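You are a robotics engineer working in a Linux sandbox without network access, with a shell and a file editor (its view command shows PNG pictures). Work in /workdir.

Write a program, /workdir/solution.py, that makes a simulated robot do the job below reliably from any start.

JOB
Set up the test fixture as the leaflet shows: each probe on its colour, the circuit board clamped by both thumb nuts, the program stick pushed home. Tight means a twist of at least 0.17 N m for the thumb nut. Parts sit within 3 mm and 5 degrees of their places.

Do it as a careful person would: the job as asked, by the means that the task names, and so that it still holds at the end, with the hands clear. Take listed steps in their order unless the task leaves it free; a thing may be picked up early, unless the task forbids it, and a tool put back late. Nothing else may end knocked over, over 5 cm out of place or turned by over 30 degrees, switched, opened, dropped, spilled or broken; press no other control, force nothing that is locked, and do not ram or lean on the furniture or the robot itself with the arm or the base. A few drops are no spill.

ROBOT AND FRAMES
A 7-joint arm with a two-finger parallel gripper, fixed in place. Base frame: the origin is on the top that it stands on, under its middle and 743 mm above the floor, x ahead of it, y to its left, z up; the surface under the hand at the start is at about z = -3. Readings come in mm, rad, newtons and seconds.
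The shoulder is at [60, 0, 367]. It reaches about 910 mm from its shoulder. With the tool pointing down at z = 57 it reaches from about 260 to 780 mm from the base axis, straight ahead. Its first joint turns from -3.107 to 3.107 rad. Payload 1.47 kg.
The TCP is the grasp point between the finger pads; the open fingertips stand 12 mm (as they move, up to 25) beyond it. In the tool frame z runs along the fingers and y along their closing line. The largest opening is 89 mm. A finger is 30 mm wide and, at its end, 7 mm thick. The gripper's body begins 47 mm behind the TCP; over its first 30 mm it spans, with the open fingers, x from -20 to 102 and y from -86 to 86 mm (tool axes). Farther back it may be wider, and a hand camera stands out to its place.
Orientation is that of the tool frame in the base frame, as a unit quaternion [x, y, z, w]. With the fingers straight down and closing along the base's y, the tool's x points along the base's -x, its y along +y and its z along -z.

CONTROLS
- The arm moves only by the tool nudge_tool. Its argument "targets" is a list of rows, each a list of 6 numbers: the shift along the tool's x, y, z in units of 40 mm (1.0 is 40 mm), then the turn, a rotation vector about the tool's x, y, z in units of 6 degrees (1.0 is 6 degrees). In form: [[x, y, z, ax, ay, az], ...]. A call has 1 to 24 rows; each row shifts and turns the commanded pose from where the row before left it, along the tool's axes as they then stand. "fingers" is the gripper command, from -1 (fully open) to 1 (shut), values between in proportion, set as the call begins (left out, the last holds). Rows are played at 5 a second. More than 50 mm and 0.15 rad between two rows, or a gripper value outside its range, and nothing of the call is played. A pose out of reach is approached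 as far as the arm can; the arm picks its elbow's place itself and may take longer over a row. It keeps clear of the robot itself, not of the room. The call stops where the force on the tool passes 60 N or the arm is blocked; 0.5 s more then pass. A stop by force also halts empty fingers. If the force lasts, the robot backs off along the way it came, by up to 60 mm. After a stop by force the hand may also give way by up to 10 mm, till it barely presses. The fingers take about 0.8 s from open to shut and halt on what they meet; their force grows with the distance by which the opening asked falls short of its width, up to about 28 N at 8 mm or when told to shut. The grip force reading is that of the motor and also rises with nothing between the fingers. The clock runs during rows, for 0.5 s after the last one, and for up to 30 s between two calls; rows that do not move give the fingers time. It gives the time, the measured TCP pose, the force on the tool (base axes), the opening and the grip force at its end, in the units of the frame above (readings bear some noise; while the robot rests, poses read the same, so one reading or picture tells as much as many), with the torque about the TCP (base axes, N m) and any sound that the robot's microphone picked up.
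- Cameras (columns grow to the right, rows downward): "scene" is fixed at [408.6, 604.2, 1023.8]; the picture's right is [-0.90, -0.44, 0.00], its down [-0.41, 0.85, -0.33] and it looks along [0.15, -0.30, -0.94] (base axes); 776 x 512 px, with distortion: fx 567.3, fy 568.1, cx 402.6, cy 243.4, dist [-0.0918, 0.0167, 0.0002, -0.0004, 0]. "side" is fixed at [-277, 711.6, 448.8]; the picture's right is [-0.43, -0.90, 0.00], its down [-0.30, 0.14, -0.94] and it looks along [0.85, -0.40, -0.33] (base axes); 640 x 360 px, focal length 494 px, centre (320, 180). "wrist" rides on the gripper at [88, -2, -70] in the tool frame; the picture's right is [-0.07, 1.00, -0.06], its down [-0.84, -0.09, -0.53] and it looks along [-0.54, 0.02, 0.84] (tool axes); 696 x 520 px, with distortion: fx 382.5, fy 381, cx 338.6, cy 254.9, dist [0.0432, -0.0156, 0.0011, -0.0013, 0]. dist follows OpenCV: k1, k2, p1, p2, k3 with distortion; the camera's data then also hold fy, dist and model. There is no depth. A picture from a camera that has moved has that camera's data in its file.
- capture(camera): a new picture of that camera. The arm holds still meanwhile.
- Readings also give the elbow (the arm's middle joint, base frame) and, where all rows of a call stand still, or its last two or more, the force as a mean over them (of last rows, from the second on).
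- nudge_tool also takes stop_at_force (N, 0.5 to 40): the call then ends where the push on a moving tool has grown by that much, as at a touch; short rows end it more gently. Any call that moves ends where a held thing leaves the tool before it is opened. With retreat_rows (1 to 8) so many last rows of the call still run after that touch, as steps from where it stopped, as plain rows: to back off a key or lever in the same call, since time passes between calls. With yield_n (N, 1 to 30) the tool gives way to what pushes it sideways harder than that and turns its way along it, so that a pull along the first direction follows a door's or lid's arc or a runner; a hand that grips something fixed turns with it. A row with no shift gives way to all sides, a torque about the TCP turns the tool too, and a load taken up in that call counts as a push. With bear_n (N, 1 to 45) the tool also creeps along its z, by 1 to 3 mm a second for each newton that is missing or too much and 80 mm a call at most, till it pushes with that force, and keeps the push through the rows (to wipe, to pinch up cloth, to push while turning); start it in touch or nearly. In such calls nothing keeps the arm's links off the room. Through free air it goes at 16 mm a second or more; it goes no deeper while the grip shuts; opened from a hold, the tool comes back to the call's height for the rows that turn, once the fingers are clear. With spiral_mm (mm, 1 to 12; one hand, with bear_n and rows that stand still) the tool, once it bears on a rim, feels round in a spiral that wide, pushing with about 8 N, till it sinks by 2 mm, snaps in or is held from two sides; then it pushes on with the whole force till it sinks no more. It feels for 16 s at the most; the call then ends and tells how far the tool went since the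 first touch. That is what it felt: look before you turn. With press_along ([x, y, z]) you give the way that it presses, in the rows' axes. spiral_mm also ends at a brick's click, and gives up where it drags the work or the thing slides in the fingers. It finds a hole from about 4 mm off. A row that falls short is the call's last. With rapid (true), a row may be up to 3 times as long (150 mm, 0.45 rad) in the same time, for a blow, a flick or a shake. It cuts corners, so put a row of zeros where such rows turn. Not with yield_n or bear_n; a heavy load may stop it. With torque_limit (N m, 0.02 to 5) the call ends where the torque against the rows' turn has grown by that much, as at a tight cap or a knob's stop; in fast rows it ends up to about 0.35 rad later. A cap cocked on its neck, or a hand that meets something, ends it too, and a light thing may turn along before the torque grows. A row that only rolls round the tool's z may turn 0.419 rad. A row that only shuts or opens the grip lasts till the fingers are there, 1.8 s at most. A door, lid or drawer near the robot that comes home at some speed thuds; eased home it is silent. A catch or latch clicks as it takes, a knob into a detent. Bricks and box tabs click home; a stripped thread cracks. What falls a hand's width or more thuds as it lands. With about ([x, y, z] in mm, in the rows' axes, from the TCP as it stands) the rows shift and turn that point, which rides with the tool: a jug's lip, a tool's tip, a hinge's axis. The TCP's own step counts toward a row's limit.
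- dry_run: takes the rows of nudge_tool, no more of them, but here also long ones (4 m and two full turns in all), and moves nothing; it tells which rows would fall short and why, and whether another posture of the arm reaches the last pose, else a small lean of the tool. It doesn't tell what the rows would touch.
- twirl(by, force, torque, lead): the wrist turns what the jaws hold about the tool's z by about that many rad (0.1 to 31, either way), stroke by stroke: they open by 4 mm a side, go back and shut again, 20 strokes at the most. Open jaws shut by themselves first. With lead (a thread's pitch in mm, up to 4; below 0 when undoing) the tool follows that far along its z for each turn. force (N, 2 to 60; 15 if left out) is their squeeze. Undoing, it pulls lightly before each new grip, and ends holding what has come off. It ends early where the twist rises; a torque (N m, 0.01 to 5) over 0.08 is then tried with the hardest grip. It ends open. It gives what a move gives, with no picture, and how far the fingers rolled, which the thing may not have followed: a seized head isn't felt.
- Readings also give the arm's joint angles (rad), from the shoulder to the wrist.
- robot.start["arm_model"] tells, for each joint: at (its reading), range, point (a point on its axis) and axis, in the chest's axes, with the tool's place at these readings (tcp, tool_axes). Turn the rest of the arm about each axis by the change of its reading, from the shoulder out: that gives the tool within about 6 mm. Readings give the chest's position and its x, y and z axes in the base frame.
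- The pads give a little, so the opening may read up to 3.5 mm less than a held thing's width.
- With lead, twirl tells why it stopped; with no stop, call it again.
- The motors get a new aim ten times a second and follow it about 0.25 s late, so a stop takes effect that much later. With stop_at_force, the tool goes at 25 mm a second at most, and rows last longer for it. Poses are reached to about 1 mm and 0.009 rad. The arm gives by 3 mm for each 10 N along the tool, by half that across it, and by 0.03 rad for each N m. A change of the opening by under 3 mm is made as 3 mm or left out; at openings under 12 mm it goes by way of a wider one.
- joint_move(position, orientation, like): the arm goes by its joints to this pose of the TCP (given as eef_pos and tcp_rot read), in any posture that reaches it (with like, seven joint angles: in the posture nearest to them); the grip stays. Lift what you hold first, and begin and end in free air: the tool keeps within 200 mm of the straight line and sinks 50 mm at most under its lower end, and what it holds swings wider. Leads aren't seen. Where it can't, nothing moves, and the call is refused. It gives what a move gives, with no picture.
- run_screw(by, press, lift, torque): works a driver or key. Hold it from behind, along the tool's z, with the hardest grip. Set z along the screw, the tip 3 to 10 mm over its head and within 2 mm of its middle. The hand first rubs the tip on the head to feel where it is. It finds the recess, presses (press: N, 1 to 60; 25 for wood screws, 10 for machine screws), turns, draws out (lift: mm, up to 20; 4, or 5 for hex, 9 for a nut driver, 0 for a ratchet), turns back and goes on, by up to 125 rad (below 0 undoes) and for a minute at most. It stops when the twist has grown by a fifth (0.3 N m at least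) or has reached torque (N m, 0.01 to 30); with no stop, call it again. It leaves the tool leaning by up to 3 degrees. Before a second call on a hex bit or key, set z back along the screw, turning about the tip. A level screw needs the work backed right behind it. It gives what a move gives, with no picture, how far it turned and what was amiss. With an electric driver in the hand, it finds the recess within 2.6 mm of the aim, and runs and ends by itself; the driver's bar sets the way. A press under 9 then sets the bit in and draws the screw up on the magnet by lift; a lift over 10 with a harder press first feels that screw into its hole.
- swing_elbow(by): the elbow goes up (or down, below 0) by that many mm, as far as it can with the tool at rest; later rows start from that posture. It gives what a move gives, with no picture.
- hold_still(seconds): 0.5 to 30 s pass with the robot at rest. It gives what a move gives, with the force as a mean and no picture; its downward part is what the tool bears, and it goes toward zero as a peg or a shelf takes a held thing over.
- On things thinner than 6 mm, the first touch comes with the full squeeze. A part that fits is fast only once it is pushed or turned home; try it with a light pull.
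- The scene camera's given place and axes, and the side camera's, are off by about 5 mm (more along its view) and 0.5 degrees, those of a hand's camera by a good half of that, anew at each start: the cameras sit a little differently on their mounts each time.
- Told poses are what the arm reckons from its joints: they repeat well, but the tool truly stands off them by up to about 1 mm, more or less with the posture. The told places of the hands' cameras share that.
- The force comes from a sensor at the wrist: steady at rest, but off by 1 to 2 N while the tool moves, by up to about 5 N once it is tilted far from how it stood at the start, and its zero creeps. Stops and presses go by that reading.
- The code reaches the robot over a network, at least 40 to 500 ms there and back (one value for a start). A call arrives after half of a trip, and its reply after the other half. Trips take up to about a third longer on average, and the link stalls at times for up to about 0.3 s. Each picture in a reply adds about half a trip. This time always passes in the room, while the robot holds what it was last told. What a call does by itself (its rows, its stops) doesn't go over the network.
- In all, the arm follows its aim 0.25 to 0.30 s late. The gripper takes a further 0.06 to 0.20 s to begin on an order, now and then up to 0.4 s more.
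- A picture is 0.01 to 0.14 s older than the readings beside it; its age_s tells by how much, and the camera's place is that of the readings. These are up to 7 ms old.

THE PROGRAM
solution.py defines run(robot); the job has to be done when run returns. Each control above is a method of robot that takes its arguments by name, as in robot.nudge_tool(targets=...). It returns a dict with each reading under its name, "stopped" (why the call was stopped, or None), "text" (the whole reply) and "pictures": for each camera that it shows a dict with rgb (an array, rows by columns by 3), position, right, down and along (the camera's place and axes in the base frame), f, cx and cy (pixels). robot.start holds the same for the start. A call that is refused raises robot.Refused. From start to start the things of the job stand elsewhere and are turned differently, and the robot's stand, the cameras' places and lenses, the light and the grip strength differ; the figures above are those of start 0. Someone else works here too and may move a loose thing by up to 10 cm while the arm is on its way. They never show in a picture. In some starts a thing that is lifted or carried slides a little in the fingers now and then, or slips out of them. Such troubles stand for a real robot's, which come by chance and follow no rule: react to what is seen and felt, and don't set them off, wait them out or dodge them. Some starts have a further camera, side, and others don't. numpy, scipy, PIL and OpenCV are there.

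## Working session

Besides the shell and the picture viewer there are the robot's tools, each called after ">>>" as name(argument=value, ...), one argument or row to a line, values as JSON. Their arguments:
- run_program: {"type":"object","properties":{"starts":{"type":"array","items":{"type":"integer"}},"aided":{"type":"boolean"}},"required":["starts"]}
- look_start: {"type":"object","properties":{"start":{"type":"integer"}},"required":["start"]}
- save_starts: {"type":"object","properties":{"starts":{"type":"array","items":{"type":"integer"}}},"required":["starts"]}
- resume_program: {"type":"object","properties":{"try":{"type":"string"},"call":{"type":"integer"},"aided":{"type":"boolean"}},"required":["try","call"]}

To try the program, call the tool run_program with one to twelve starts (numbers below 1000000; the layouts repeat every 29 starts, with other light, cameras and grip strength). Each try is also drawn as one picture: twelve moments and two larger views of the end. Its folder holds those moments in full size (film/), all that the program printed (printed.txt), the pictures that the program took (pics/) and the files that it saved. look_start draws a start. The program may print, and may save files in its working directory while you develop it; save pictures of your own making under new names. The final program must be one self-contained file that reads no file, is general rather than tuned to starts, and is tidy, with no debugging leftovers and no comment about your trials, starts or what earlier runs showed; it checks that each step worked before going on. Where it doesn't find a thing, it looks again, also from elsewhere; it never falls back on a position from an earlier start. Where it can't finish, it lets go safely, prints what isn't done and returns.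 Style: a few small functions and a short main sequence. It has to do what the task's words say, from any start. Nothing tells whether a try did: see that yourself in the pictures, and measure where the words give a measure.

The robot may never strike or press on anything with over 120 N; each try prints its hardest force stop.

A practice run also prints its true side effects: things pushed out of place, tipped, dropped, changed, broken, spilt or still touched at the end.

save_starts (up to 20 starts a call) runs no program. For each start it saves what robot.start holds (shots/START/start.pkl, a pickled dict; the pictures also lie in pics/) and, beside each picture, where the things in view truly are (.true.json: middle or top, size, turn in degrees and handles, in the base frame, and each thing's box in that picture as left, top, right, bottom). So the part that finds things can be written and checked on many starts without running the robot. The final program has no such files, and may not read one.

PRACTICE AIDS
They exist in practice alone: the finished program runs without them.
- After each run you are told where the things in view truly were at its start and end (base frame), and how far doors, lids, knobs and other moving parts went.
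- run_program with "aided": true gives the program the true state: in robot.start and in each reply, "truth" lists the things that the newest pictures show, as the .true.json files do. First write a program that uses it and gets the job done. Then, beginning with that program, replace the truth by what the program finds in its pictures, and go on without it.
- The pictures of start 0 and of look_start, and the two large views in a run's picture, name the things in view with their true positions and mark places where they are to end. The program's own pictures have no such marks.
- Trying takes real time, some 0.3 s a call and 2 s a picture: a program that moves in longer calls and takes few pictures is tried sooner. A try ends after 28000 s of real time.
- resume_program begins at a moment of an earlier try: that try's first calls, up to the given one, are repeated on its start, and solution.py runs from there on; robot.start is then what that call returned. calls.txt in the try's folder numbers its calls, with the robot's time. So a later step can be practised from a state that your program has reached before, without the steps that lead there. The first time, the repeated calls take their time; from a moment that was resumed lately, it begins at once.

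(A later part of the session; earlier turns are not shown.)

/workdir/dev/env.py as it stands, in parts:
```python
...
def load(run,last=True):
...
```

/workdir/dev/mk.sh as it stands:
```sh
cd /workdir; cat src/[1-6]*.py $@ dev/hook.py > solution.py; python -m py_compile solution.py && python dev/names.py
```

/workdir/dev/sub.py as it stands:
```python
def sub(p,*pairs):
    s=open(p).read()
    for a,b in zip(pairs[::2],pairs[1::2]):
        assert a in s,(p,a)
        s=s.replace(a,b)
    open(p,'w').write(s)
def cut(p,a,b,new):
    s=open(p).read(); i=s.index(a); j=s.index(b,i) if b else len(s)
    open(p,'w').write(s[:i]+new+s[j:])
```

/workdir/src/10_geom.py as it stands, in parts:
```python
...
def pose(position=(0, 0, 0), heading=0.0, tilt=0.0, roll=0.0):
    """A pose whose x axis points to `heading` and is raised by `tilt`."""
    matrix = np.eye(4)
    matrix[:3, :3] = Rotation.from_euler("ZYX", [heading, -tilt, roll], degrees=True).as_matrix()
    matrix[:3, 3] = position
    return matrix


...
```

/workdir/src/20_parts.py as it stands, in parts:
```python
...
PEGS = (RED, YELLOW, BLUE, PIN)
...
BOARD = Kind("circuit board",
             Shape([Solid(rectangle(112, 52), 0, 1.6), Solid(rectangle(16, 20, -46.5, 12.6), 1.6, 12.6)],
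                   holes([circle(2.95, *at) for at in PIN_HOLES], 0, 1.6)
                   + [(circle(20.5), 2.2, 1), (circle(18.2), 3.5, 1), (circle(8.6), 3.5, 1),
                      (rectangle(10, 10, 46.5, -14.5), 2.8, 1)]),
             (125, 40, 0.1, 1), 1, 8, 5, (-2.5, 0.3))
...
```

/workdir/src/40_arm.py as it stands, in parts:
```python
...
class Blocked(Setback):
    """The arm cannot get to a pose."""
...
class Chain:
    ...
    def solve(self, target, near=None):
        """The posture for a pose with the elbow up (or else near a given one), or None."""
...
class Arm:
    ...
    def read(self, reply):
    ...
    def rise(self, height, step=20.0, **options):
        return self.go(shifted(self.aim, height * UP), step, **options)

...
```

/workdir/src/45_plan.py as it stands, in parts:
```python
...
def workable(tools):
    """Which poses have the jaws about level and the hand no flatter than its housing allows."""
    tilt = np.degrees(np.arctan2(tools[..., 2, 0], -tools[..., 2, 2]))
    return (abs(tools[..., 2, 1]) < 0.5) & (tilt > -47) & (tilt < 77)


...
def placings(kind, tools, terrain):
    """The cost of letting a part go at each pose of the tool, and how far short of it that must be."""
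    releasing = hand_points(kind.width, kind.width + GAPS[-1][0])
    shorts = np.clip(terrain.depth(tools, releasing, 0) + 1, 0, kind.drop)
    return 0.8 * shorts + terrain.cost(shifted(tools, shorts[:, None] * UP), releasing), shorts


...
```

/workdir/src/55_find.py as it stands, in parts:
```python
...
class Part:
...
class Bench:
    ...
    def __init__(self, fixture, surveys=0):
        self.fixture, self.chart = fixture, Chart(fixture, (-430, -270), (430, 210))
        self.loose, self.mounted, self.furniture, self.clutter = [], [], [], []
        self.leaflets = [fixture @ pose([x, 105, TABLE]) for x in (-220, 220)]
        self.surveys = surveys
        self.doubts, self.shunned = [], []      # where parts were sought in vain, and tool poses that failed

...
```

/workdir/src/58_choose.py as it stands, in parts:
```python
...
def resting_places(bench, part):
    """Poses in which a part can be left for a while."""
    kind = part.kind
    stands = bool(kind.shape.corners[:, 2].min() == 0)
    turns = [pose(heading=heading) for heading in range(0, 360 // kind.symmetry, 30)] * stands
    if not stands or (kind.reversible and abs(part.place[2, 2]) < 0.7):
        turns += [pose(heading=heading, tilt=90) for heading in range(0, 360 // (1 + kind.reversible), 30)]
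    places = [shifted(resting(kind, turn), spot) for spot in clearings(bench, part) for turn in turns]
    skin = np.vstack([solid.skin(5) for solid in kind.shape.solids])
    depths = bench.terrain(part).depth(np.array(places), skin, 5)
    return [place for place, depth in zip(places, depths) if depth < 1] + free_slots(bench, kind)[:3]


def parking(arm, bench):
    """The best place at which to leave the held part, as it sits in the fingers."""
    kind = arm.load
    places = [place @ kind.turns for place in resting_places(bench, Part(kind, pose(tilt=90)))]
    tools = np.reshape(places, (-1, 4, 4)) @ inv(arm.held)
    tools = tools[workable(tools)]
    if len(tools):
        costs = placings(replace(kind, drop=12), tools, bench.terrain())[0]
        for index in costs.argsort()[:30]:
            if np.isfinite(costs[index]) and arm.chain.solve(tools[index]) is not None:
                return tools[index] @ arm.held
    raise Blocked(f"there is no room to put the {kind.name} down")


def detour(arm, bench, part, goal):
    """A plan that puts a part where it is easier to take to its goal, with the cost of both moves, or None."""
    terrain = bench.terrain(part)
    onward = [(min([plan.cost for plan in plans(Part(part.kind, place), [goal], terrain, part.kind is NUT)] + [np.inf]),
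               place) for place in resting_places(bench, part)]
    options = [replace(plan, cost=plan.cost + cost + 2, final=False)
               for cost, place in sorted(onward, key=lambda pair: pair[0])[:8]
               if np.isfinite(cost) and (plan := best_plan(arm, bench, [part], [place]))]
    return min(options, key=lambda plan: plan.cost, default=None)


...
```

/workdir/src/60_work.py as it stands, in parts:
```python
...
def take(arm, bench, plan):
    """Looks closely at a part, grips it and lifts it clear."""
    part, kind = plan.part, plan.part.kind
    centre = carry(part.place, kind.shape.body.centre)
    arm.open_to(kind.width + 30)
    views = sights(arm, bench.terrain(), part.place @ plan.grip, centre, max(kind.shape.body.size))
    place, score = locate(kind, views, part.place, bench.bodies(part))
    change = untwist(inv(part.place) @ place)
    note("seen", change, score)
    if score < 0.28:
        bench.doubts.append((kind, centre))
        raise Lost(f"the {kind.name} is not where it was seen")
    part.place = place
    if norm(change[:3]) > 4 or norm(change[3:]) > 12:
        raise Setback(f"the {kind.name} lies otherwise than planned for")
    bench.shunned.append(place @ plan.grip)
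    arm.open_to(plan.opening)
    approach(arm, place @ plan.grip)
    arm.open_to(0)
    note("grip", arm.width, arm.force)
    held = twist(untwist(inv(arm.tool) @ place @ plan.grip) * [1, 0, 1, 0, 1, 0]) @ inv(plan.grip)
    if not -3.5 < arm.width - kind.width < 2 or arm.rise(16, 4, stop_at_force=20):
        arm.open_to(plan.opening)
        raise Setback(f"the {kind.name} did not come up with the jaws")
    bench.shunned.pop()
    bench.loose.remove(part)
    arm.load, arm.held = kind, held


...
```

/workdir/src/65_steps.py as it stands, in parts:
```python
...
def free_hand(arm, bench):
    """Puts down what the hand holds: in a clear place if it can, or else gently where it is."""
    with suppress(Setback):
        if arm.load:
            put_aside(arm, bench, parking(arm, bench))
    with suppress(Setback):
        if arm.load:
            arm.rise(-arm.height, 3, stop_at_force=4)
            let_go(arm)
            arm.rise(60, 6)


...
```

```bash
cd /workdir && python - <<'E'
exec(open('dev/sub.py').read())
sub('src/58_choose.py','''    kind = part.kind
    stands =''','''    kind = part.kind
    if kind is BOARD:       # too thin to be picked off the bare mat with ease
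        return []
    stands =''')
cut('src/58_choose.py','def parking','def detour','''def parking(arm, bench):
    """The best place at which to leave the held part, as it sits in the fingers."""
    kind, terrain = arm.load, bench.terrain()
    for places in ([bench.vacated] * (kind not in PEGS), resting_places(bench, Part(kind, pose(tilt=90)))):
        tools = np.reshape([place @ kind.turns for place in places], (-1, 4, 4)) @ inv(arm.held)
        tools = tools[workable(tools)]
        costs = placings(replace(kind, drop=5), tools, terrain)[0] if len(tools) else []
        for index in np.argsort(costs)[:30]:
            if np.isfinite(costs[index]) and arm.chain.solve(tools[index]) is not None:
                return tools[index] @ arm.held
    raise Blocked(f"there is no room to put the {kind.name} down")


''')
sub('src/55_find.py','self.surveys = surveys\n','self.surveys, self.vacated = surveys, None      # the latter is where the held part came from\n')
sub('src/60_work.py','    arm.load, arm.held = kind, held\n','    arm.load, arm.held, bench.vacated = kind, held, place\n')
sub('src/65_steps.py','''            arm.rise(60, 6)
''','''            arm.rise(60, 6)
''')
E
sh dev/mk.sh
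```

```text
unused []
unused methods []
```

>>> run_program(
  starts=[4,9,0,7],
  aided=true,
)

```text
start 4: the program ran to its end; ended at 2025 s after 1071 calls; force stops 0; side effects: probe on the floor; picture: runs/016_start4/film.png
truly, at the start (base frame, mm): red probe middle [713.0, 190.0, 22.0], turned -52.0 degrees; yellow probe middle [803.0, 254.0, 21.0], turned 126.0 degrees; blue probe middle [718.0, 240.0, 22.0], turned 174.0 degrees; blue probe middle [675.0, 266.0, 21.0], turned 113.0 degrees; red probe middle [667.0, 195.0, 22.0], turned -75.0 degrees; yellow probe middle [759.0, 186.0, 22.0], turned -54.0 degrees; locating pin middle [804.0, 181.0, 26.0], turned 142.0 degrees; locating pin middle [763.0, 236.0, 26.0], turned -165.0 degrees; spacer sleeve middle [591.0, 267.0, 11.0], turned 11.0 degrees; spacer sleeve middle [368.0, 72.0, 11.0], turned -90.0 degrees; carrier plate middle [727.0, 52.0, 19.0], turned -170.0 degrees; circuit board middle [263.0, 83.0, 23.0], turned 51.0 degrees; clamp bridge middle [302.0, 205.0, 17.0], turned 157.0 degrees; thumb nut middle [472.0, 294.0, 12.0], turned 95.0 degrees; thumb nut middle [425.0, 281.0, 12.0], turned -15.0 degrees; program stick middle [295.0, 311.0, 10.0], turned -24.0 degrees
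truly, at the end (base frame, mm): red probe middle [517.0, 70.0, 32.0], turned -61.0 degrees; yellow probe middle [463.0, 104.0, 32.0], turned -109.0 degrees; blue probe middle [518.0, 100.0, 32.0], turned 72.0 degrees; blue probe middle [793.0, 183.0, -742.0], turned -155.0 degrees; red probe middle [490.0, 102.0, 32.0], turned -79.0 degrees; yellow probe middle [489.0, 72.0, 32.0], turned -170.0 degrees; locating pin middle [443.0, 81.0, 36.0], turned -71.0 degrees; locating pin middle [539.0, 102.0, 36.0], turned -177.0 degrees; spacer sleeve middle [557.0, 82.0, 35.0], turned -53.0 degrees; spacer sleeve middle [422.0, 92.0, 35.0], turned -117.0 degrees; carrier plate middle [490.0, 86.0, 45.0], turned 176.0 degrees; circuit board middle [490.0, 87.0, 53.0], turned 176.0 degrees; clamp bridge middle [489.0, 86.0, 62.0], turned 176.0 degrees; thumb nut middle [557.0, 82.0, 82.0], turned -172.0 degrees; thumb nut middle [422.0, 92.0, 82.0], turned -6.0 degrees; program stick middle [432.0, 144.0, 41.0], turned -4.0 degrees
Setback: the blue probe is not where it was seen
Setback: no blue probe was found that the hand can take
Setback: no blue probe was found that the hand can take
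Setback: the blue probe is not where it was seen
Setback: the blue probe lies otherwise than planned for
Setback: the blue probe lies otherwise than planned for
Setback: the blue probe did not come up with the jaws
Setback: the blue probe lies otherwise than planned for
Setback: the hand met something on its way down
Setback: the hand met something on its way down
Setback: the hand met something on its way down
Setback: the clamp bridge is not where it was seen
The fixture is set up.
real 2837 cpu 289

start 9: the program ran to its end; ended at 2067 s after 1265 calls; force stops 0; side effects: none; picture: runs/016_start9/film.png
truly, at the start (base frame, mm): red probe middle [393.0, -131.0, 29.0], turned -105.0 degrees; yellow probe middle [368.0, -233.0, 29.0], turned -12.0 degrees; blue probe middle [424.0, -97.0, 29.0], turned -125.0 degrees; blue probe middle [399.0, -199.0, 29.0], turned 58.0 degrees; red probe middle [430.0, -165.0, 29.0], turned -173.0 degrees; yellow probe middle [479.0, -116.0, 28.0], turned 47.0 degrees; locating pin middle [362.0, -165.0, 33.0], turned 0.0 degrees; locating pin middle [331.0, -199.0, 33.0], turned -121.0 degrees; spacer sleeve middle [619.0, 88.0, 18.0], turned -43.0 degrees; spacer sleeve middle [444.0, 266.0, 8.0], turned 40.0 degrees; carrier plate middle [283.0, -55.0, 26.0], turned 16.0 degrees; circuit board middle [575.0, 292.0, 30.0], turned -92.0 degrees; clamp bridge middle [660.0, 239.0, 24.0], turned -117.0 degrees; thumb nut middle [637.0, 29.0, 19.0], turned 143.0 degrees; thumb nut middle [671.0, 152.0, 19.0], turned -10.0 degrees; program stick middle [730.0, 143.0, 17.0], turned -60.0 degrees
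truly, at the end (base frame, mm): red probe middle [449.0, 105.0, 39.0], turned -55.0 degrees; yellow probe middle [425.0, 123.0, 39.0], turned 39.0 degrees; blue probe middle [443.0, 145.0, 39.0], turned -84.0 degrees; blue probe middle [431.0, 82.0, 39.0], turned 116.0 degrees; red probe middle [407.0, 101.0, 39.0], turned -118.0 degrees; yellow probe middle [466.0, 126.0, 39.0], turned 86.0 degrees; locating pin middle [421.0, 64.0, 43.0], turned -23.0 degrees; locating pin middle [458.0, 155.0, 43.0], turned 22.0 degrees; spacer sleeve middle [394.0, 61.0, 42.0], turned -51.0 degrees; spacer sleeve middle [479.0, 166.0, 42.0], turned -122.0 degrees; carrier plate middle [437.0, 114.0, 52.0], turned 51.0 degrees; circuit board middle [436.0, 114.0, 60.0], turned 51.0 degrees; clamp bridge middle [436.0, 114.0, 69.0], turned -129.0 degrees; thumb nut middle [394.0, 61.0, 89.0], turned -95.0 degrees; thumb nut middle [480.0, 167.0, 89.0], turned 58.0 degrees; program stick middle [517.0, 129.0, 48.0], turned -128.0 degrees
Setback: the locating pin slipped out of the fingers
Setback: the locating pin lies otherwise than planned for
Setback: the locating pin lies otherwise than planned for
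Setback: the locating pin is not where it was seen
Setback: the locating pin slipped out of the fingers
Setback: the spacer sleeve slipped out of the fingers
Setback: the fixture is not where it was
Setback: the hand met something on its way down
Setback: the hand met something on its way down
Setback: the hand met something on its way down
Setback: the thumb nut is not where it was seen
Setback: the program stick is not in its place
The fixture is set up.
real 3237 cpu 420

start 0: the program ran to its end; ended at 1455 s after 854 calls; force stops 0; side effects: none; picture: runs/016_start0/film.png
truly, at the start (base frame, mm): red probe middle [685.0, 307.0, 25.0], turned -84.0 degrees; yellow probe middle [713.0, 387.0, 27.0], turned -173.0 degrees; blue probe middle [668.0, 382.0, 27.0], turned -173.0 degrees; blue probe middle [759.0, 393.0, 27.0], turned 8.0 degrees; red probe middle [765.0, 343.0, 27.0], turned -173.0 degrees; yellow probe middle [724.0, 311.0, 25.0], turned -157.0 degrees; locating pin middle [622.0, 376.0, 31.0], turned -173.0 degrees; locating pin middle [628.0, 327.0, 31.0], turned -173.0 degrees; spacer sleeve middle [325.0, 166.0, 16.0], turned -67.0 degrees; spacer sleeve middle [328.0, 293.0, 16.0], turned -127.0 degrees; carrier plate middle [716.0, 202.0, 24.0], turned 15.0 degrees; circuit board middle [247.0, 135.0, 28.0], turned -141.0 degrees; clamp bridge middle [241.0, 218.0, 22.0], turned 12.0 degrees; thumb nut middle [389.0, 352.0, 17.0], turned -36.0 degrees; thumb nut middle [331.0, 363.0, 17.0], turned -124.0 degrees; program stick middle [234.0, 267.0, 15.0], turned 164.0 degrees
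truly, at the end (base frame, mm): red probe middle [506.0, 172.0, 37.0], turned -85.0 degrees; yellow probe middle [447.0, 194.0, 37.0], turned -39.0 degrees; blue probe middle [451.0, 164.0, 37.0], turned -180.0 degrees; blue probe middle [502.0, 202.0, 37.0], turned 33.0 degrees; red probe middle [474.0, 197.0, 37.0], turned -171.0 degrees; yellow probe middle [478.0, 167.0, 37.0], turned 4.0 degrees; locating pin middle [432.0, 167.0, 41.0], turned -41.0 degrees; locating pin middle [521.0, 208.0, 41.0], turned -121.0 degrees; spacer sleeve middle [409.0, 173.0, 40.0], turned -107.0 degrees; spacer sleeve middle [544.0, 192.0, 40.0], turned 176.0 degrees; carrier plate middle [477.0, 183.0, 50.0], turned -172.0 degrees; circuit board middle [476.0, 183.0, 58.0], turned -172.0 degrees; clamp bridge middle [477.0, 182.0, 67.0], turned 8.0 degrees; thumb nut middle [409.0, 173.0, 87.0], turned -16.0 degrees; thumb nut middle [544.0, 192.0, 87.0], turned -37.0 degrees; program stick middle [408.0, 227.0, 46.0], turned 8.0 degrees
Setback: the circuit board did not come up with the jaws
Setback: the circuit board lies otherwise than planned for
Setback: the circuit board did not come up with the jaws
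Setback: the circuit board lies otherwise than planned for
The fixture is set up.
real 2234 cpu 73

start 7: the program ran to its end; ended at 1563 s after 891 calls; force stops 0; side effects: none; picture: runs/016_start7/film.png
truly, at the start (base frame, mm): red probe middle [786.0, 167.0, 27.0], turned -14.0 degrees; yellow probe middle [673.0, 194.0, 27.0], turned -111.0 degrees; blue probe middle [827.0, 113.0, 27.0], turned 60.0 degrees; blue probe middle [736.0, 121.0, 27.0], turned 175.0 degrees; red probe middle [740.0, 171.0, 27.0], turned 84.0 degrees; yellow probe middle [695.0, 103.0, 27.0], turned 61.0 degrees; locating pin middle [832.0, 163.0, 32.0], turned 146.0 degrees; locating pin middle [781.0, 117.0, 32.0], turned 5.0 degrees; spacer sleeve middle [484.0, 213.0, 17.0], turned -79.0 degrees; spacer sleeve middle [446.0, -50.0, 17.0], turned -99.0 degrees; carrier plate middle [751.0, -15.0, 25.0], turned -168.0 degrees; circuit board middle [273.0, 28.0, 28.0], turned 6.0 degrees; clamp bridge middle [281.0, 112.0, 23.0], turned -10.0 degrees; thumb nut middle [385.0, 209.0, 18.0], turned 39.0 degrees; thumb nut middle [389.0, 149.0, 18.0], turned 43.0 degrees; program stick middle [302.0, 237.0, 16.0], turned -151.0 degrees
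truly, at the end (base frame, mm): red probe middle [515.0, 33.0, 37.0], turned -22.0 degrees; yellow probe middle [512.0, 4.0, 37.0], turned -128.0 degrees; blue probe middle [543.0, 31.0, 37.0], turned 53.0 degrees; blue probe middle [485.0, 6.0, 37.0], turned 174.0 degrees; red probe middle [540.0, 2.0, 37.0], turned 76.0 degrees; yellow probe middle [487.0, 36.0, 37.0], turned 44.0 degrees; locating pin middle [563.0, 33.0, 42.0], turned 139.0 degrees; locating pin middle [467.0, 13.0, 42.0], turned -176.0 degrees; spacer sleeve middle [582.0, 13.0, 41.0], turned -130.0 degrees; spacer sleeve middle [446.0, 23.0, 41.0], turned -148.0 degrees; carrier plate middle [514.0, 18.0, 50.0], turned 176.0 degrees; circuit board middle [514.0, 18.0, 59.0], turned 176.0 degrees; clamp bridge middle [514.0, 18.0, 67.0], turned -5.0 degrees; thumb nut middle [446.0, 24.0, 88.0], turned 45.0 degrees; thumb nut middle [582.0, 13.0, 88.0], turned 129.0 degrees; program stick middle [456.0, 76.0, 47.0], turned -5.0 degrees
Setback: the arm did not get through
Setback: no program stick was found that the hand can take
The fixture is set up.
real 2268 cpu 77
```

```bash
cd /workdir; cut -c1-420 runs/016_start4/log.txt
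```

```text
[18] == secure yellow probe 3.39 5.06 | seen (-0.1 1 -0.1 6.3 0.4 0) 0.66 | grip 12.00 (0.2 0.1 0.3) | hold (0.2 0 0.2) (0 0.1 0) 0.50 (-0.6 -0.1 1.3) (-0.3 1.4 0.3) 0.47 | press (-0.2 0.6 7.2) (-0.4 0.1 0.1) | down (0.1 0.1 0.3) (0.4 0.5 1.7)
[21] == secure blue probe 1.06 4.80 | seen (0.1 -2.6 -3.2 0 0 0) 0.00
[23] !! the blue probe is not where it was seen | fixture (-0.2 0.1 -0.1 0) 0.67
[31] == red probe 1.06 True 185.10 | seen (0.1 0 0 0 0 0) 0.59 | grip 12.00 (0 0.2 0) | hold (-0.1 0.1 0) (0.1 -0.4 0) 0.44 (0 0.1 -0.3) (0.6 -2 0.5) 0.45 | fixture (0.3 -0.1 0.1 0) 0.65 | place 0.01 0.00 | press (0.5 -0.3 5.4) (0 0.7 0) | down (0.5 -0.3 0.2) (-1.2 -0.2 3.3) | inspect (-0.4 0.3 -0.4 0 0 0) 0.48
[37] == red probe 1.06 True 269.80 | seen (0.4 -0.1 -0.2 0 0 0) 0.58 | grip 12.00 (0.1 -0.1 0) | hold (-0.1 0.2 0) (0.1 -0.4 0) 0.42 (0 0.2 -0.2) (0.6 -1.6 0.4) 0.43 | fixture (-0.1 0 0 0) 0.66 | place 0.00 0.00 | press (0.1 0 6.5) (0 -0.1 -0.4) | down (0.2 0.1 -0.1) (-0.9 -0.5 1.1) | inspect (-0.1 0.4 -0.7 0 0 0) 0.52
[43] == yellow probe 3.13 True 316.10 | seen (0.6 -0.3 0.9 0 0 0) 0.57 | grip 12.00 (0.3 -0.5 0) | hold (-0.1 0.1 0) (0 -0.1 0) 0.40 (0 0.2 0.3) (0.7 2.3 0.1) 0.42 | fixture (-0.1 -0.1 0.2 0) 0.64 | place 0.09 0.00 | press (0.3 -0.2 5.3) (0.2 0.2 -0.2) | down (0.7 -0.1 1.1) (-1.7 -0.1 5) | inspect (0.3 0.1 0.3 0 0 0) 0.56
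[49] == yellow probe 4.21 True 370.70 | seen (0.1 0 0.1 0 0 0) 0.67 | grip 11.50 (0.1 -0.3 0) | hold (0.1 0.1 0.1) (-0.1 0.1 0) 0.46 (-0.7 0.2 1.3) (-0.5 2.3 0) 0.46 | fixture (0.1 0 -0.3 0) 0.71 | place 0.84 0.00 | press (0 0.1 7.5) (0.2 0 0.1) | down (0.7 0.3 0.2) (-1.2 -0.2 5.6) | inspect (-0.3 -0.2 0.3 0 0 0) 0.62
[55] == blue probe 2.17 True 429.70 | seen (0.4 0.2 -0.4 0 0 0) 0.60 | grip 12.00 (0.3 0 0.2) | hold (0.1 -0.1 0.1) (0.1 -0.2 0) 0.43 (0.1 -0.1 0) (0.6 -1.2 0.3) 0.43 | fixture (0.1 -0.1 -0.1 0.1) 0.67 | place 0.72 0.00 | press (-0.3 0.1 7.7) (0.4 0.1 0.2) | down (0.3 0.2 -0.1) (-0.2 -0.2 2.3) | inspect (-0.2 0.2 -0.3 0 0 0) 0.55
[61] !! no blue probe was found that the hand can take | fixture (-0.2 -0.1 -0.2 0) 0.67
[69] !! no blue probe was found that the hand can take | fixture (0 0.1 -0.1 -0.1) 0.65
[77] == blue probe 1.95 True 579.30 | seen (2.8 -4 -13.6 -6.4 -5.7 -0.6) 0.26
[79] !! the blue probe is not where it was seen | fixture (0 0.2 0.2 0.1) 0.65
[87] == blue probe 2.54 True 654.50 | seen (-5.5 2.7 1.6 0 0 0) 0.28
[89] !! the blue probe lies otherwise than planned for
[89] == blue probe 2.46 True 693.00 | seen (-2.2 -1.8 -6.7 1.3 -4.7 -0.5) 0.37
[91] !! the blue probe lies otherwise than planned for
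[91] == blue probe 5.81 True 704.50 | seen (-0.1 0 -0.1 0 0 0) 0.42 | grip 2.90 (0.8 -0.2 0.8)
[93] !! the blue probe did not come up with the jaws
[93] == blue probe 7.16 True 726.20 | seen (4 1.7 -6.2 0 0 0) 0.48
[95] !! the blue probe lies otherwise than planned for
[95] == blue probe 28.05 True 736.80 | seen (0.3 -0.2 -0.6 0 0 0) 0.58
[97] !! the hand met something on its way down
[97] == blue probe 28.92 True 767.20 | seen (0.3 0.7 -0.5 0 0 0) 0.55
[99] !! the hand met something on its way down
[99] == blue probe 28.65 True 801.90 | seen (-0.1 -0.2 0.3 0 0 0) 0.54 | grip 12.00 (0.5 -0.1 0.1) | hold (0.3 0.1 0.2) (-0.1 0.3 0) 0.42 (0.1 0.1 0.9) (-0.6 3.2 -0.1) 0.46 | fixture (0.3 -0.3 -0.3 -0.1) 0.66 | place 0.92 0.00 | press (0.4 -0.2 11.8) (-4.4 -0.7 13.1) | spiral (-0.6 1.1 0.4) | press (-0.6 1.1 0.4) (1.9 0.7 2) | inspect (0.4 0.4 0.6 0 0 0) 0.55
[105] == locating pin 6.91 True 891.30 | seen (0.2 -0.1 -0.3 0 0 0) 0.68 | grip 12.00 (-0.4 0 0.4) | hold (0 0 0) (-0.1 0.2 0) 0.45 (-0.1 0.1 0.3) (0.4 0.9 0.2) 0.46 | fixture (0.1 0.4 0.5 0) 0.67 | place 6.23 0.00 | press (0 0.5 6.3) (0.2 -0.4 -0.1) | down (0.5 0.4 -0.2) (-0.9 -0.3 1.6) | inspect (-0.4 -0.3 0.2 0 0 0) 0.61
[111] == locating pin 8.16 True 947.90 | seen (0.1 -0.1 -0.4 0 0 0) 0.64 | grip 11.50 (0.1 0 0.2) | hold (0 0.1 -0.1) (-0.1 0 0) 0.88 (-0.4 0.1 0.3) (-0.1 0.1 -0.2) 0.88 | fixture (-1.8 -2.7 -0.3 1.7) 0.70 | place 4.07 0.00 | press (0 -0.4 5.3) (0.1 0.1 -0.2) | down (0.3 -0.3 -0.3) (-0.9 -0.4 3.8) | inspect (-0.1 0.6 0.6 0 0 0) 0.61
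[116] == spacer sleeve 1.74 True 1006.50 | seen (0.2 -0.3 0.1 0 0 0) 0.76 | grip 17.50 (0.5 -0.6 0.8) | hold (0 0.1 0.2) (0.1 -0.2 0) 0.38 (0 0.2 0.4) (-0.2 1.7 0.1) 0.38 | fixture (-0.2 0.4 0.2 -0.1) 0.62 | place 0.78 0.00 | press (-0.4 0.7 51.9) (0 0 -0.2) | down (0.6 0.2 -0.2) (-1.8 0 3.6) | inspect (1.1 -0.1 0.5 -1.1 -4.6 0.1) 0.66 | fixture (0.5 -0.3 -0.4 0) 0.59
[122] == spacer sleeve 1.77 True 1068.70 | seen (0.1 -0.1 -0.2 0 0 0) 0.75 | grip 18.00 (-0.2 0 0.3) | hold (-0.2 0.1 -0.1) (0.1 -0.4 0) 0.42 (-0.1 0.1 -0.1) (-0.4 2.5 0) 0.41 | fixture (-0.4 0.1 0.3 0) 0.65 | place 0.80 0.00 | press (-0.1 -0.1 52.4) (0.2 -0.1 -0.1) | down (-0.2 0 -0.1) (0 -0.2 0.2) | inspect (-0.4 0.2 -0.2 0 0 0) 0.66
[128] == carrier plate 0.75 True 1121.90 | seen (0.1 0.1 -0.2 0 0 0) 0.82 | grip 55.70 (0.3 0.2 -0.1) | hold (-0.1 -0.2 0) (-0.1 -0.8 0.1) 0.23 (-0.1 0.1 2.5) (0.2 0.2 -0.1) 0.67 | fixture (0 -0.1 0.2 0) 0.69 | place 0.74 0.00 | press (0 -0.6 39.1) (-0.1 -0.1 0.2) | down (0.5 -0.3 -0.4) (-1.9 -0.8 6.4) | inspect (0.2 0.8 -0.4 0 0 0) 0.75
[134] == circuit board 5.25 True 1180.90 | seen (0 0.2 -0.7 0 0 -0.1) 0.59 | grip 52.10 (0.8 -2.2 7.6) | hold (-0.2 0.1 0) (0.2 -0.9 0.1) 0.51 (-0.4 0.1 0) (0.4 -2.5 -0.1) 0.60 | fixture (0.2 0.2 0 0) 0.67 | place 1.53 1.85 | press (-0.2 0.3 3.3) (-0.2 0.3 -0.1) | down (-0.3 0.2 2.3) (-0.2 0.2 -0.1) | inspect (0.1 0 -0.6 0 0 0.3) 0.68
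[140] == clamp bridge 0.20 True 1233.30 | seen (0 0.1 -0.7 0 0 0) 0.32
[142] !! the hand met something on its way down
[142] == clamp bridge 0.33 True 1249.00 | seen (-0.1 4.5 1.8 0 0 4.7) 0.00
[144] !! the clamp bridge is not where it was seen | fixture (-0.1 -0.2 0.1 0) 0.65
[152] == clamp bridge 0.25 True 1298.00 | seen (0.4 0.2 -0.7 0 0 0) 0.73 | grip 23.50 (-0.4 0 0.2) | hold (0 0 0) (0 0.2 0) 0.70 (0 -0.1 0.2) (-0.1 0.3 -0.1) 0.70 | fixture (0.1 -0.1 -0.1 0) 0.64 | place 0.04 0.00 | press (-0.7 -0.4 14.1) (-0.3 -0.2 -0.2) | down (-0.5 -0.1 -0.9) (-0.8 0.2 1.5) | inspect (0.5 0.4 -0.3 0 0 -0.1) 0.71
[158] == thumb nut 0.90 True 1363.90 | seen (1.1 1.5 -1.8 3.8 -0.8 -0.1) 0.52 | grip 26.40 (-0.1 -0.2 0.7) | hold (0 0 -0.2) (-0.1 0.1 0) 0.36 (0 0.5 -0.2) (-2.4 2.7 0.3) 0.51 | fixture (-0.4 0.1 -0.1 0) 0.65 | place 0.90 0.00 | press (0.5 0.1 2.5) (-3.2 -0.9 12.1) | spiral (-1.7 -3.5 -3.1) | press (-1.7 -3.5 -3.1) (2.4 1.1 1.4) | pull 0.00 (-0.8 -0.1 -8.6) | twirl 19.02  | twirl 14.56  | inspect (0.8 3.6 -0.2 0 0 0)
[164] == thumb nut 0.89 True 1617.10 | seen (0.8 0.3 -1.5 0 0 0) 0.58 | grip 25.70 (-0.1 -0.2 0.7) | hold (-0.2 -0.2 -0.4) (0 0.1 0) 0.43 (0 -0.1 -0.7) (-1.1 0.9 -0.1) 0.47 | fixture (-0.6 0.3 0.9 0.1) 0.66 | place 0.89 0.00 | press (0 -0.4 -0.5) (0.2 0 0.2) | pull 0.70 (1.6 0.5 -8.9) | twirl 19.20  | twirl 14.38  | inspect (1.8 3.4 -1.2 0 0 0) 0.58 | fixture (1 1.7 1.2 1.3) 0.64 | twirl 1.87 the twist at the wrist r
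[170] == program stick 10.37 True 1924.40 | seen (0.3 0 0.1 -0.3 0 0) 0.70 | grip 19.90 (-0.2 0.7 0) | hold (0 0.3 0) (0.1 0 0) 0.58 (0.1 0.3 0) (0.2 0.3 -0.3) 0.58 | fixture (0.5 0.2 -1.1 -0.1) 0.53 | place 0.96 0.00 | press (0.2 0.4 4.8) (-0.6 -1.5 9.3) | down (0.6 0.4 0.4) (-1.8 -2 13.9) | inspect (-1.1 0.4 -0.6 0 0 -0.3) 0.63 | fixture (-0.1 0 0 -0.1) 0.50 | home (0.1 0.4 0.7) (-10.3 -4.6 45.9) | inspect (0 0.1 1
```

```bash
cd /workdir && cat > dev/trk.py <<'E'
exec(open('/workdir/dev/env.py').read())
z=load(sys.argv[1]); name=sys.argv[2]; a,b=(int(x) for x in sys.argv[3:5]) if len(sys.argv)>3 else (0,len(z)); last=None
for i in range(a,min(b,len(z))):
    T=z.L[i]['pic'].get('truth')
    if not T or z.L[i]['mount'] is None: continue
    cur=[(*map(int,t['centre']),t['tilt']) for t in T if name in t['name']]
    if last is None or len(cur)!=len(last) or (cur and abs(np.array(cur)-last).max()>1): print(i,'<'.join(z.L[i]['tag'].split('<')[:2]),z[i].tool[:3,3].round().astype(int),*cur); last=cur
E
python dev/trk.py 016_start4 'blue probe' 0 106; cut -c1-60 runs/016_start4/calls.txt | sed -n '75,125p' | awk '{printf "%s:%s:%s ",$1,$2,substr($4,1,5)}'
```

```text
2 find_fixture<explore [442 117 392] (718, 240, 22, 0) (675, 266, 21, 5)
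21 sights<take [618 251  99] (718, 240, 22, 0) (793, 183, -742, 90)
57 sights<bring [455 114 146] (464, 114, 123, 0) (793, 183, -742, 90)
58 sights<bring [451  75  83] (461, 76, 60, 0) (793, 183, -742, 90)
59 sights<inspect [401  82 102] (461, 76, 32, 0) (793, 183, -742, 90)
101 sights<bring [496 140 146] (499, 129, 123, 4) (793, 183, -742, 90)
102 sights<bring [516 111  80] (520, 99, 57, 4) (793, 183, -742, 90)
103 sights<inspect [515 159 103] (519, 100, 32, 0) (793, 183, -742, 90)
75:133.4:nudge 76:134.5:nudge 77:135.5:nudge 78:137.4:nudge 79:138.6:nudge 80:140.2:nudge 81:141.5:nudge 82:142.8:joint 83:144.3:joint 84:145.6:hold_ 85:145.9:captu 86:147.6:joint 87:149.0:hold_ 88:149.3:captu 89:150.7:nudge 90:152.4:nudge 91:154.5:joint 92:156.2:joint 93:157.5:hold_ 94:157.8:captu 95:159.7:joint 96:161.1:hold_ 97:161.4:captu 98:163.0:joint 99:164.4:hold_ 100:164.7:captu 101:166.7:joint 102:168.0:hold_ 103:168.3:captu 104:170.0:joint 105:171.4:hold_ 106:171.7:captu 107:173.6:joint 108:174.9:hold_ 109:175.2:captu 110:178.7:joint 111:180.0:hold_ 112:180.3:captu 113:183.8:joint 114:185.1:hold_ 115:185.3:captu 116:216.9:nudge 117:219.0:joint 118:221.1:joint 119:222.4:hold_ 120:222.7:captu 121:224.3:joint 122:225.7:hold_ 123:226.0:captu 124:227.7:nudge 125:229.7:nudge 
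```

```bash
cd /workdir && cut -c1-60 runs/016_start4/calls.txt | sed -n '48,82p' | awk '{printf "%s:%s:%s ",$1,$2,substr($4,1,5)}'; echo; cat > dev/lg.py <<'E'
import sys,re
# brief log: only steps with something unusual
for r in sys.argv[1:]:
    print('##',r)
    L=open(f'/workdir/runs/{r}/log.txt').read().split('\n')
    for i,l in enumerate(L):
        P=l.split(' | '); keep=[]
        for p in P[1:]:
            v=[float(x) for x in re.findall(r'-?\d+\.?\d*',p)]; w=p.split()[0]; odd=True
            if w in('seen','inspect'): odd=max(map(abs,v[:3]))>1.5 or max(map(abs,v[3:6]))>7 or v[6]<.42
            elif w=='grip': odd=max(map(abs,v[1:4]))>5
            elif w=='hold': odd=v[13]>v[6]+.06 or v[13]<.3
            elif w=='fixture': odd=max(map(abs,v[:4]))>1.2 or v[4]<.45
            elif w=='place': odd='inf' in p or v[0]>8
            elif w in('press','down'): odd=v[5]>9 or max(map(abs,v[:2]))>1.2
            elif w=='pull': odd=v[3]>-5
            elif w=='twirl': p=' '.join(p.split()[:2])+('T' if 'twist at the wrist' in p else ' '.join(p.split()[2:]))
            if odd: keep.append(p)
        if keep or '!!' in l or (i+1<len(L) and '!!' in L[i+1]): print(' | '.join([P[0]]+keep))
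E
python dev/lg.py 016_start9 016_start0 016_start7; python dev/lg.py 016_start4 | tail -3
```

```text
48:67.2:hold_ 49:67.5:captu 50:71.1:joint 51:72.4:hold_ 52:72.7:captu 53:104.7:nudge 54:106.7:joint 55:108.4:joint 56:110.0:joint 57:111.5:hold_ 58:111.8:captu 59:113.1:joint 60:114.8:joint 61:116.0:joint 62:117.3:hold_ 63:117.7:captu 64:119.4:nudge 65:121.5:nudge 66:122.5:nudge 67:124.0:nudge 68:125.8:nudge 69:126.9:nudge 70:128.3:joint 71:129.6:hold_ 72:129.9:captu 73:131.3:nudge 74:132.4:nudge 75:133.4:nudge 76:134.5:nudge 77:135.5:nudge 78:137.4:nudge 79:138.6:nudge 80:140.2:nudge 81:141.5:nudge 82:142.8:joint 
## 016_start9
[21] == red probe 1.08 True 117.40 | press (0 0.1 9.5) (-5 -1.3 14.1) | spiral (-1.2 -0.3 -1.1)
[27] == red probe 1.06 True 181.50 | press (0.3 -0.2 10.3) (-4.3 -0.8 10.5) | spiral (-0.9 -0.7 -0.5)
[33] == yellow probe 1.76 True 246.50 | press (0.2 0.1 10.1) (-4.2 -1.3 11) | spiral (-1.2 -0.9 -0.6)
[57] == locating pin 4.88 True 421.70 | SLIP the held thing left the tool; the commanded pose is now the measured one (436.1 -69.5 113.8)
[59] !! the locating pin slipped out of the fingers
[67] == locating pin 7.07 True 469.10 | seen (-1.8 1.3 -6.5 0 0 0) 0.31
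[69] !! the locating pin lies otherwise than planned for
[69] == locating pin 11.29 True 506.50 | seen (-1.4 2.2 -6.8 -0.9 1.2 0.6) 0.41
[71] !! the locating pin lies otherwise than planned for
[77] == locating pin 5.47 True 611.00 | seen (3.3 -5.9 -0.6 0 0 0) 0.07
[79] !! the locating pin is not where it was seen
[87] == locating pin 23.58 False 651.30 | seen (0.7 1 0.9 1 0 0) 0.37 | press (1.5 -0.5 4.6) (-2.8 1.2 17.3) | SLIP stopped in row 4: the held thing left the tool; the commanded pose is now the measured one (417.1 -137.3 54.1)
[90] !! the locating pin slipped out of the fingers
[113] == spacer sleeve 11.70 True 916.80 | seen (-1.2 1.9 -1.1 -1.4 3.1 -6.6) 0.59 | SLIP stopped in row 22: the force on the tool changed by as much as was asked; the commanded pose now lies on the row's line, as far along as the tool got (507 165.4 85)
[116] !! the spacer sleeve slipped out of the fingers | fixture (17.4 -0.1 -0.9 -1.4) 0.61
[142] == thumb nut 0.90 True 1156.00 | press (1.8 0.2 4.1) (-2.9 0.2 12.6) | spiral (-4.7 -6.4 -0.9) | press (-4.7 -6.4 -0.9) (0.4 1.7 2.4) | twirl 18.50 | twirl 15.08 | inspect (-9.2 5 -1.1 0 0 0) 0.56 | fixture (-1.8 3.4 0.7 -0.7) 0.31
[148] == thumb nut 1.61 True 1362.90 | hold (0.1 -0.1 0.1) (0.1 0.1 0) 0.21 (-0.1 -0.2 1.6) (6.7 7.6 0.3) 0.41 | fixture (1.8 -3.2 -0.4 -1.4) 0.17
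[152] !! the fixture is not where it was | fixture (-17.4 7 -0.3 4.9) 0.60
[161] == thumb nut 0.90 True 1417.00
[165] !! the hand met something on its way down
[166] == thumb nut 0.90 True 1475.30
[170] !! the hand met something on its way down
[171] == thumb nut 0.90 True 1507.30
[175] !! the hand met something on its way down | SLIP the held thing left the tool; the commanded pose is now the measured one (650.8 145.6 60.1)
[175] == thumb nut 38.15 False 1536.10 | seen (-3.2 7.3 2.3 -2.6 0 0) 0.10
[177] !! the thumb nut is not where it was seen
[187] == thumb nut 0.89 True 1599.60 | twirl 19.20 | twirl 14.38 | twirl 1.89T | twirl 0.82T | twirl 0.02T | twirl 0.02T
[193] == program stick 15.24 True 1886.80 | seen (-2.1 -0.5 0.1 0.6 0 0) 0.68 | press (4.5 -2.7 7.5) (-1.5 -3.2 28.2) | inspect (5 5.2 -0.7 0 0 -1.8) 0.00
[199] !! the program stick is not in its place | fixture (-0.7 1.3 -0.2 0.1) 0.65
[207] == program stick 10.59 True 1967.80 | seen (0.4 -0.3 2 0.6 0 0) 0.56 | fixture (0.5 -1.5 -0.2 0.2) 0.60 | press (0.8 -0.7 5.2) (-2.1 -1.1 13.5) | inspect (-0.8 0.1 -1.6 0 0 -0.8) 0.67 | home (0.1 -0.5 -0.3) (-11.2 -3.7 46.4)
## 016_start0
[18] == red probe 1.49 True 67.40 | seen (0.1 0.7 -1.7 0 0 0) 0.49 | hold (-0.3 -0.3 -0.3) (-0.1 0.2 0) 0.25 (0 0.1 -1.8) (0.4 -2 -0.1) 0.35
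[24] == red probe 3.61 True 145.00 | hold (0 0 0) (-0.1 0.2 0) 0.26 (-0.2 -0.1 0.3) (-0.1 1.8 -0.2) 0.27
[36] == yellow probe 3.72 True 246.70 | hold (0.1 0 0.1) (0 0 0) 0.25 (0 0 0.2) (-0.3 0 0.6) 0.25
[54] == locating pin 4.83 True 417.40 | seen (0.1 -0.3 0.6 0 0 0) 0.38
[84] == circuit board 2.85 True 674.80 | grip 24.80 (1.1 -1.4 17.4)
[85] !! the circuit board did not come up with the jaws
[85] == circuit board 3.85 True 697.90 | seen (0 6 0.1 0 0 3.5) 0.60
[86] !! the circuit board lies otherwise than planned for
[86] == circuit board 3.87 True 701.70 | grip 0.00 (-1.8 0.7 24.7)
[87] !! the circuit board did not come up with the jaws
[87] == circuit board 3.99 True 718.00 | seen (-0.6 4.3 0.1 0 0 1.1) 0.60
[88] !! the circuit board lies otherwise than planned for
[100] == thumb nut 0.90 True 831.20 | seen (0.5 1.2 -2.2 0 0 0) 0.55 | twirl 19.02 | twirl 14.56 | inspect (0.9 1.4 -1.8 0 0 0) 0.50
[106] == thumb nut 0.89 True 1033.20 | twirl 19.20 | twirl 14.38 | inspect (3.1 2.3 -1.8 0 0 0) 0.53 | fixture (2.3 1.2 0.5 0.9) 0.61 | twirl 1.87T | twirl 0.65T | twirl 1.01T | twirl 0.02T
[112] == program stick 12.19 True 1344.20 | press (-0.1 0 4.7) (-2 -1 9.4) | down (-0.3 0.3 -0.4) (-2.1 -1.1 12.1) | home (-0.2 -0.1 1.2) (-10 -6.2 46.3)
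## 016_start7
[36] == yellow probe 1.76 True 268.30 | hold (0.3 -0.1 0.3) (0 -0.1 0) 0.35 (0 0.1 0.8) (1.2 -1.6 -0.3) 0.42
[42] == yellow probe 1.08 True 318.00 | hold (0.1 0 0.1) (-0.1 0 0) 0.37 (0.1 0.1 0.4) (0.2 -1.2 0.1) 0.44
[66] == locating pin 6.07 True 526.50 | seen (1.9 -0.5 1.9 0 0 0) 0.46 | fixture (-0.4 -1.8 -0.8 0.8) 0.65 | inspect (-0.9 0.5 1.8 0 0 0) 0.44
[101] == thumb nut 0.90 True 859.10 | hold (-0.1 -0.1 -0.3) (0.2 -0.2 0) 0.45 (0 0 -0.6) (-1.2 0.9 0.2) 0.53 | twirl 19.02 | twirl 14.56 | inspect (1.1 0.9 -2 0 0 0) 0.52
[107] == thumb nut 0.90 True 1068.30 | seen (0.7 0.9 -1.9 0 0 0) 0.61 | hold (-0.2 -0.1 -0.3) (0.3 -0.2 0) 0.42 (0 -0.1 -0.8) (-1.1 0.7 0.1) 0.54 | twirl 19.20 | twirl 14.38 | inspect (1.5 0.2 -2 0 0 0) 0.53 | twirl 1.90T | twirl 1.01T | twirl 0.04T | twirl 0.02T
[113] == program stick 10.24 True 1364.20
[115] !! the arm did not get through | SLIP stopped in row 7: the held thing left the tool; the commanded pose is now the measured one (439.4 155.4 103.6)
[115] !! no program stick was found that the hand can take
[123] == program stick 10.87 True 1448.60 | hold (0.2 0 0.3) (0.1 0 0) 0.42 (1.4 0.1 1.7) (0.1 -4.4 -0.1) 0.65 | home (0.5 -2.4 1.3) (-12.6 -3.3 47.5) | fixture (-0.9 -0.9 -0.5 0) 0.44
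[158] == thumb nut 0.90 True 1363.90 | seen (1.1 1.5 -1.8 3.8 -0.8 -0.1) 0.52 | hold (0 0 -0.2) (-0.1 0.1 0) 0.36 (0 0.5 -0.2) (-2.4 2.7 0.3) 0.51 | press (0.5 0.1 2.5) (-3.2 -0.9 12.1) | spiral (-1.7 -3.5 -3.1) | press (-1.7 -3.5 -3.1) (2.4 1.1 1.4) | twirl 19.02 | twirl 14.56 | inspect (0.8 3.6 -0.2 0 0 0) 0.53 | fixture (1.5 1.6 -0.9 -1.5) 0.64
[164] == thumb nut 0.89 True 1617.10 | twirl 19.20 | twirl 14.38 | inspect (1.8 3.4 -1.2 0 0 0) 0.58 | fixture (1 1.7 1.2 1.3) 0.64 | twirl 1.87T | twirl 0.63T | twirl 0.00T | twirl 0.02T
[170] == program stick 10.37 True 1924.40 | press (0.2 0.4 4.8) (-0.6 -1.5 9.3) | down (0.6 0.4 0.4) (-1.8 -2 13.9) | home (0.1 0.4 0.7) (-10.3 -4.6 45.9)
```

```bash
cd /workdir && python dev/trk.py 016_start9 'pin' 56 112; python dev/trk.py 016_start9 'sleeve' 104 132;  python dev/trk.py 016_start9 'fixture base' 0 220; python dev/trk.py 016_start9 'nut' 140 190; python dev/trk.py 016_start9 'stick' 190 220; grep -E '^\[(7[1-9]|9.|10.|11.|12.)\]' runs/016_start9/log.txt | cut -c1-130
```

```text
56 sights<inspect [438  78  90] (362, -165, 33, 0) (331, -199, 33, 0)
59 overlook<survey [484 197 190] (362, -165, 33, 0) (553, -71, 17, 90)
73 sights<bring [459 114 139] (454, 124, 119, 0) (554, -65, 17, 90)
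74 sights<bring [431  50 113] (426, 59, 92, 0) (554, -65, 17, 90)
75 sights<inspect [415 100 101] (427, 60, 43, 0) (556, -51, 17, 90)
89 put_aside<fetch [ 413 -138   73] (427, 60, 43, 0) (392, -130, 56, 1)
90 overlook<survey [425 195 190] (427, 60, 43, 0) (392, -131, 33, 0)
100 sights<bring [440 104 140] (427, 60, 43, 0) (438, 102, 119, 1)
101 sights<bring [472 151 131] (427, 60, 43, 0) (469, 149, 110, 1)
102 sights<inspect [429 138 101] (427, 60, 43, 0) (469, 149, 43, 0)
104 sights<take [578  92  86] (619, 88, 18, 0) (444, 266, 8, 90)
106 sights<bring [443 108 140] (443, 108, 117, 0) (444, 266, 8, 90)
107 sights<bring [400  58 133] (399, 58, 110, 0) (444, 266, 8, 90)
108 sights<inspect [358  62 102] (400, 58, 42, 0) (444, 266, 8, 90)
112 put_aside<fetch [497 -45  56] (400, 58, 42, 0) (496, -44, 32, 90)
113 sights<take [509 -65  62] (400, 58, 42, 0) (498, -44, 20, 90)
114 sights<bring [475 117 138] (400, 58, 42, 0) (458, 111, 112, 177)
115 sights<bring [505 164 137] (400, 58, 42, 0) (489, 158, 111, 177)
116 overlook<survey [484 197 191] (411, 73, 42, 0) (504, 171, 42, 180)
2 find_fixture<explore [457  49 392]
140 sights<inspect [433 117 177] (637, 29, 19, 0) (671, 152, 19, 0)
144 sights<bring [456 101 140] (457, 100, 119, 0) (671, 152, 19, 0)
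145 sights<bring [411  73 144] (411, 72, 123, 0) (671, 152, 19, 0)
146 sights<inspect [371  74 152] (402, 68, 89, 0) (671, 152, 19, 0)
150 sights<bring [452 101 139] (452, 102, 117, 10) (671, 152, 19, 0)
151 sights<bring [406  74 144] (406, 74, 121, 12) (671, 152, 19, 0)
152 put_aside<free_hand [395  68 136] (399, 68, 111, 8) (671, 152, 19, 0)
153 overlook<survey [372 187 190] (394, 62, 90, 0) (671, 152, 19, 0)
163 sights<bring [436  95 140] (394, 62, 90, 0) (436, 95, 118, 1)
164 sights<bring [394  63 145] (394, 62, 90, 0) (394, 62, 123, 1)
165 put_aside<free_hand [669 153  53] (394, 62, 90, 0) (670, 152, 32, 0)
166 sights<take [630 151  88] (394, 62, 90, 0) (672, 153, 19, 0)
168 sights<bring [435  95 140] (394, 62, 90, 0) (436, 95, 118, 0)
169 sights<bring [394  62 143] (394, 62, 90, 0) (394, 62, 122, 0)
170 put_aside<free_hand [670 154  53] (394, 62, 90, 0) (672, 153, 32, 0)
171 sights<take [631 151  88] (394, 62, 90, 0) (673, 153, 19, 0)
173 sights<bring [436  95 140] (394, 62, 90, 0) (436, 94, 120, 0)
174 sights<bring [394  63 142] (394, 62, 90, 0) (394, 62, 122, 0)
175 sights<take [399  92 145] (394, 62, 90, 0) (624, 135, 19, 0)
189 sights<bring [438  94 140] (394, 62, 90, 0) (438, 94, 119, 0)
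190 sights<bring [479 168 144] (731, 143, 17, 90)
195 sights<bring [499  78 122] (481, 92, 93, 0)
196 sights<bring [534 115 102] (516, 129, 73, 0)
197 sights<inspect [537 124 123] (523, 72, 17, 90)
209 sights<bring [511  40  86] (490, 56, 68, 0)
210 sights<bring [535 114  89] (515, 130, 71, 0)
211 sights<inspect [574  71  48] (517, 129, 48, 0)
[71] !! the locating pin lies otherwise than planned for
[71] == locating pin 31.08 True 542.10 | seen (-0.2 -0.3 0.6 0 0 0) 0.48 | grip 12.00 (-0.1 0.4 0) | hold (0.1 0 0.1) (-0.1 0 0) 0
[77] == locating pin 5.47 True 611.00 | seen (3.3 -5.9 -0.6 0 0 0) 0.07
[79] !! the locating pin is not where it was seen | fixture (-0.3 -0.1 -0.1 -0.2) 0.65
[90] !! the locating pin slipped out of the fingers | fixture (0.1 0.1 -0.1 0) 0.66
[98] == locating pin 3.33 True 755.50 | seen (-0.3 -0.1 -0.4 0 0 0) 0.50 | grip 12.00 (0.7 0.9 0.1) | hold (-0.1 -0.1 -0.1) (-0.4 
[104] == spacer sleeve 1.66 True 829.20 | seen (0.5 -0.4 0.7 0 0 0) 0.74 | grip 17.90 (-0.1 -0.1 0.2) | hold (0.2 0 0.3) (0.3 0.3 
[110] == spacer sleeve 21.30 False 873.80 | seen (0 0.9 -0.4 1.3 0 0) 0.48 | grip 17.20 (-0.4 0 0.3) | hold (0 -0.3 0.1) (0 -0.5 0
[113] == spacer sleeve 11.70 True 916.80 | seen (-1.2 1.9 -1.1 -1.4 3.1 -6.6) 0.59 | grip 16.80 (-0.5 -3.7 -0.2) | hold (0.1 0.1 0
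[116] !! the spacer sleeve slipped out of the fingers | fixture (17.4 -0.1 -0.9 -1.4) 0.61
[124] == carrier plate 1.65 True 1001.20 | seen (0.2 0.1 -0.2 0 0 0) 0.82 | grip 55.60 (0.4 -0.2 0.1) | hold (0.2 0 -0.3) (0.1 -0.
```

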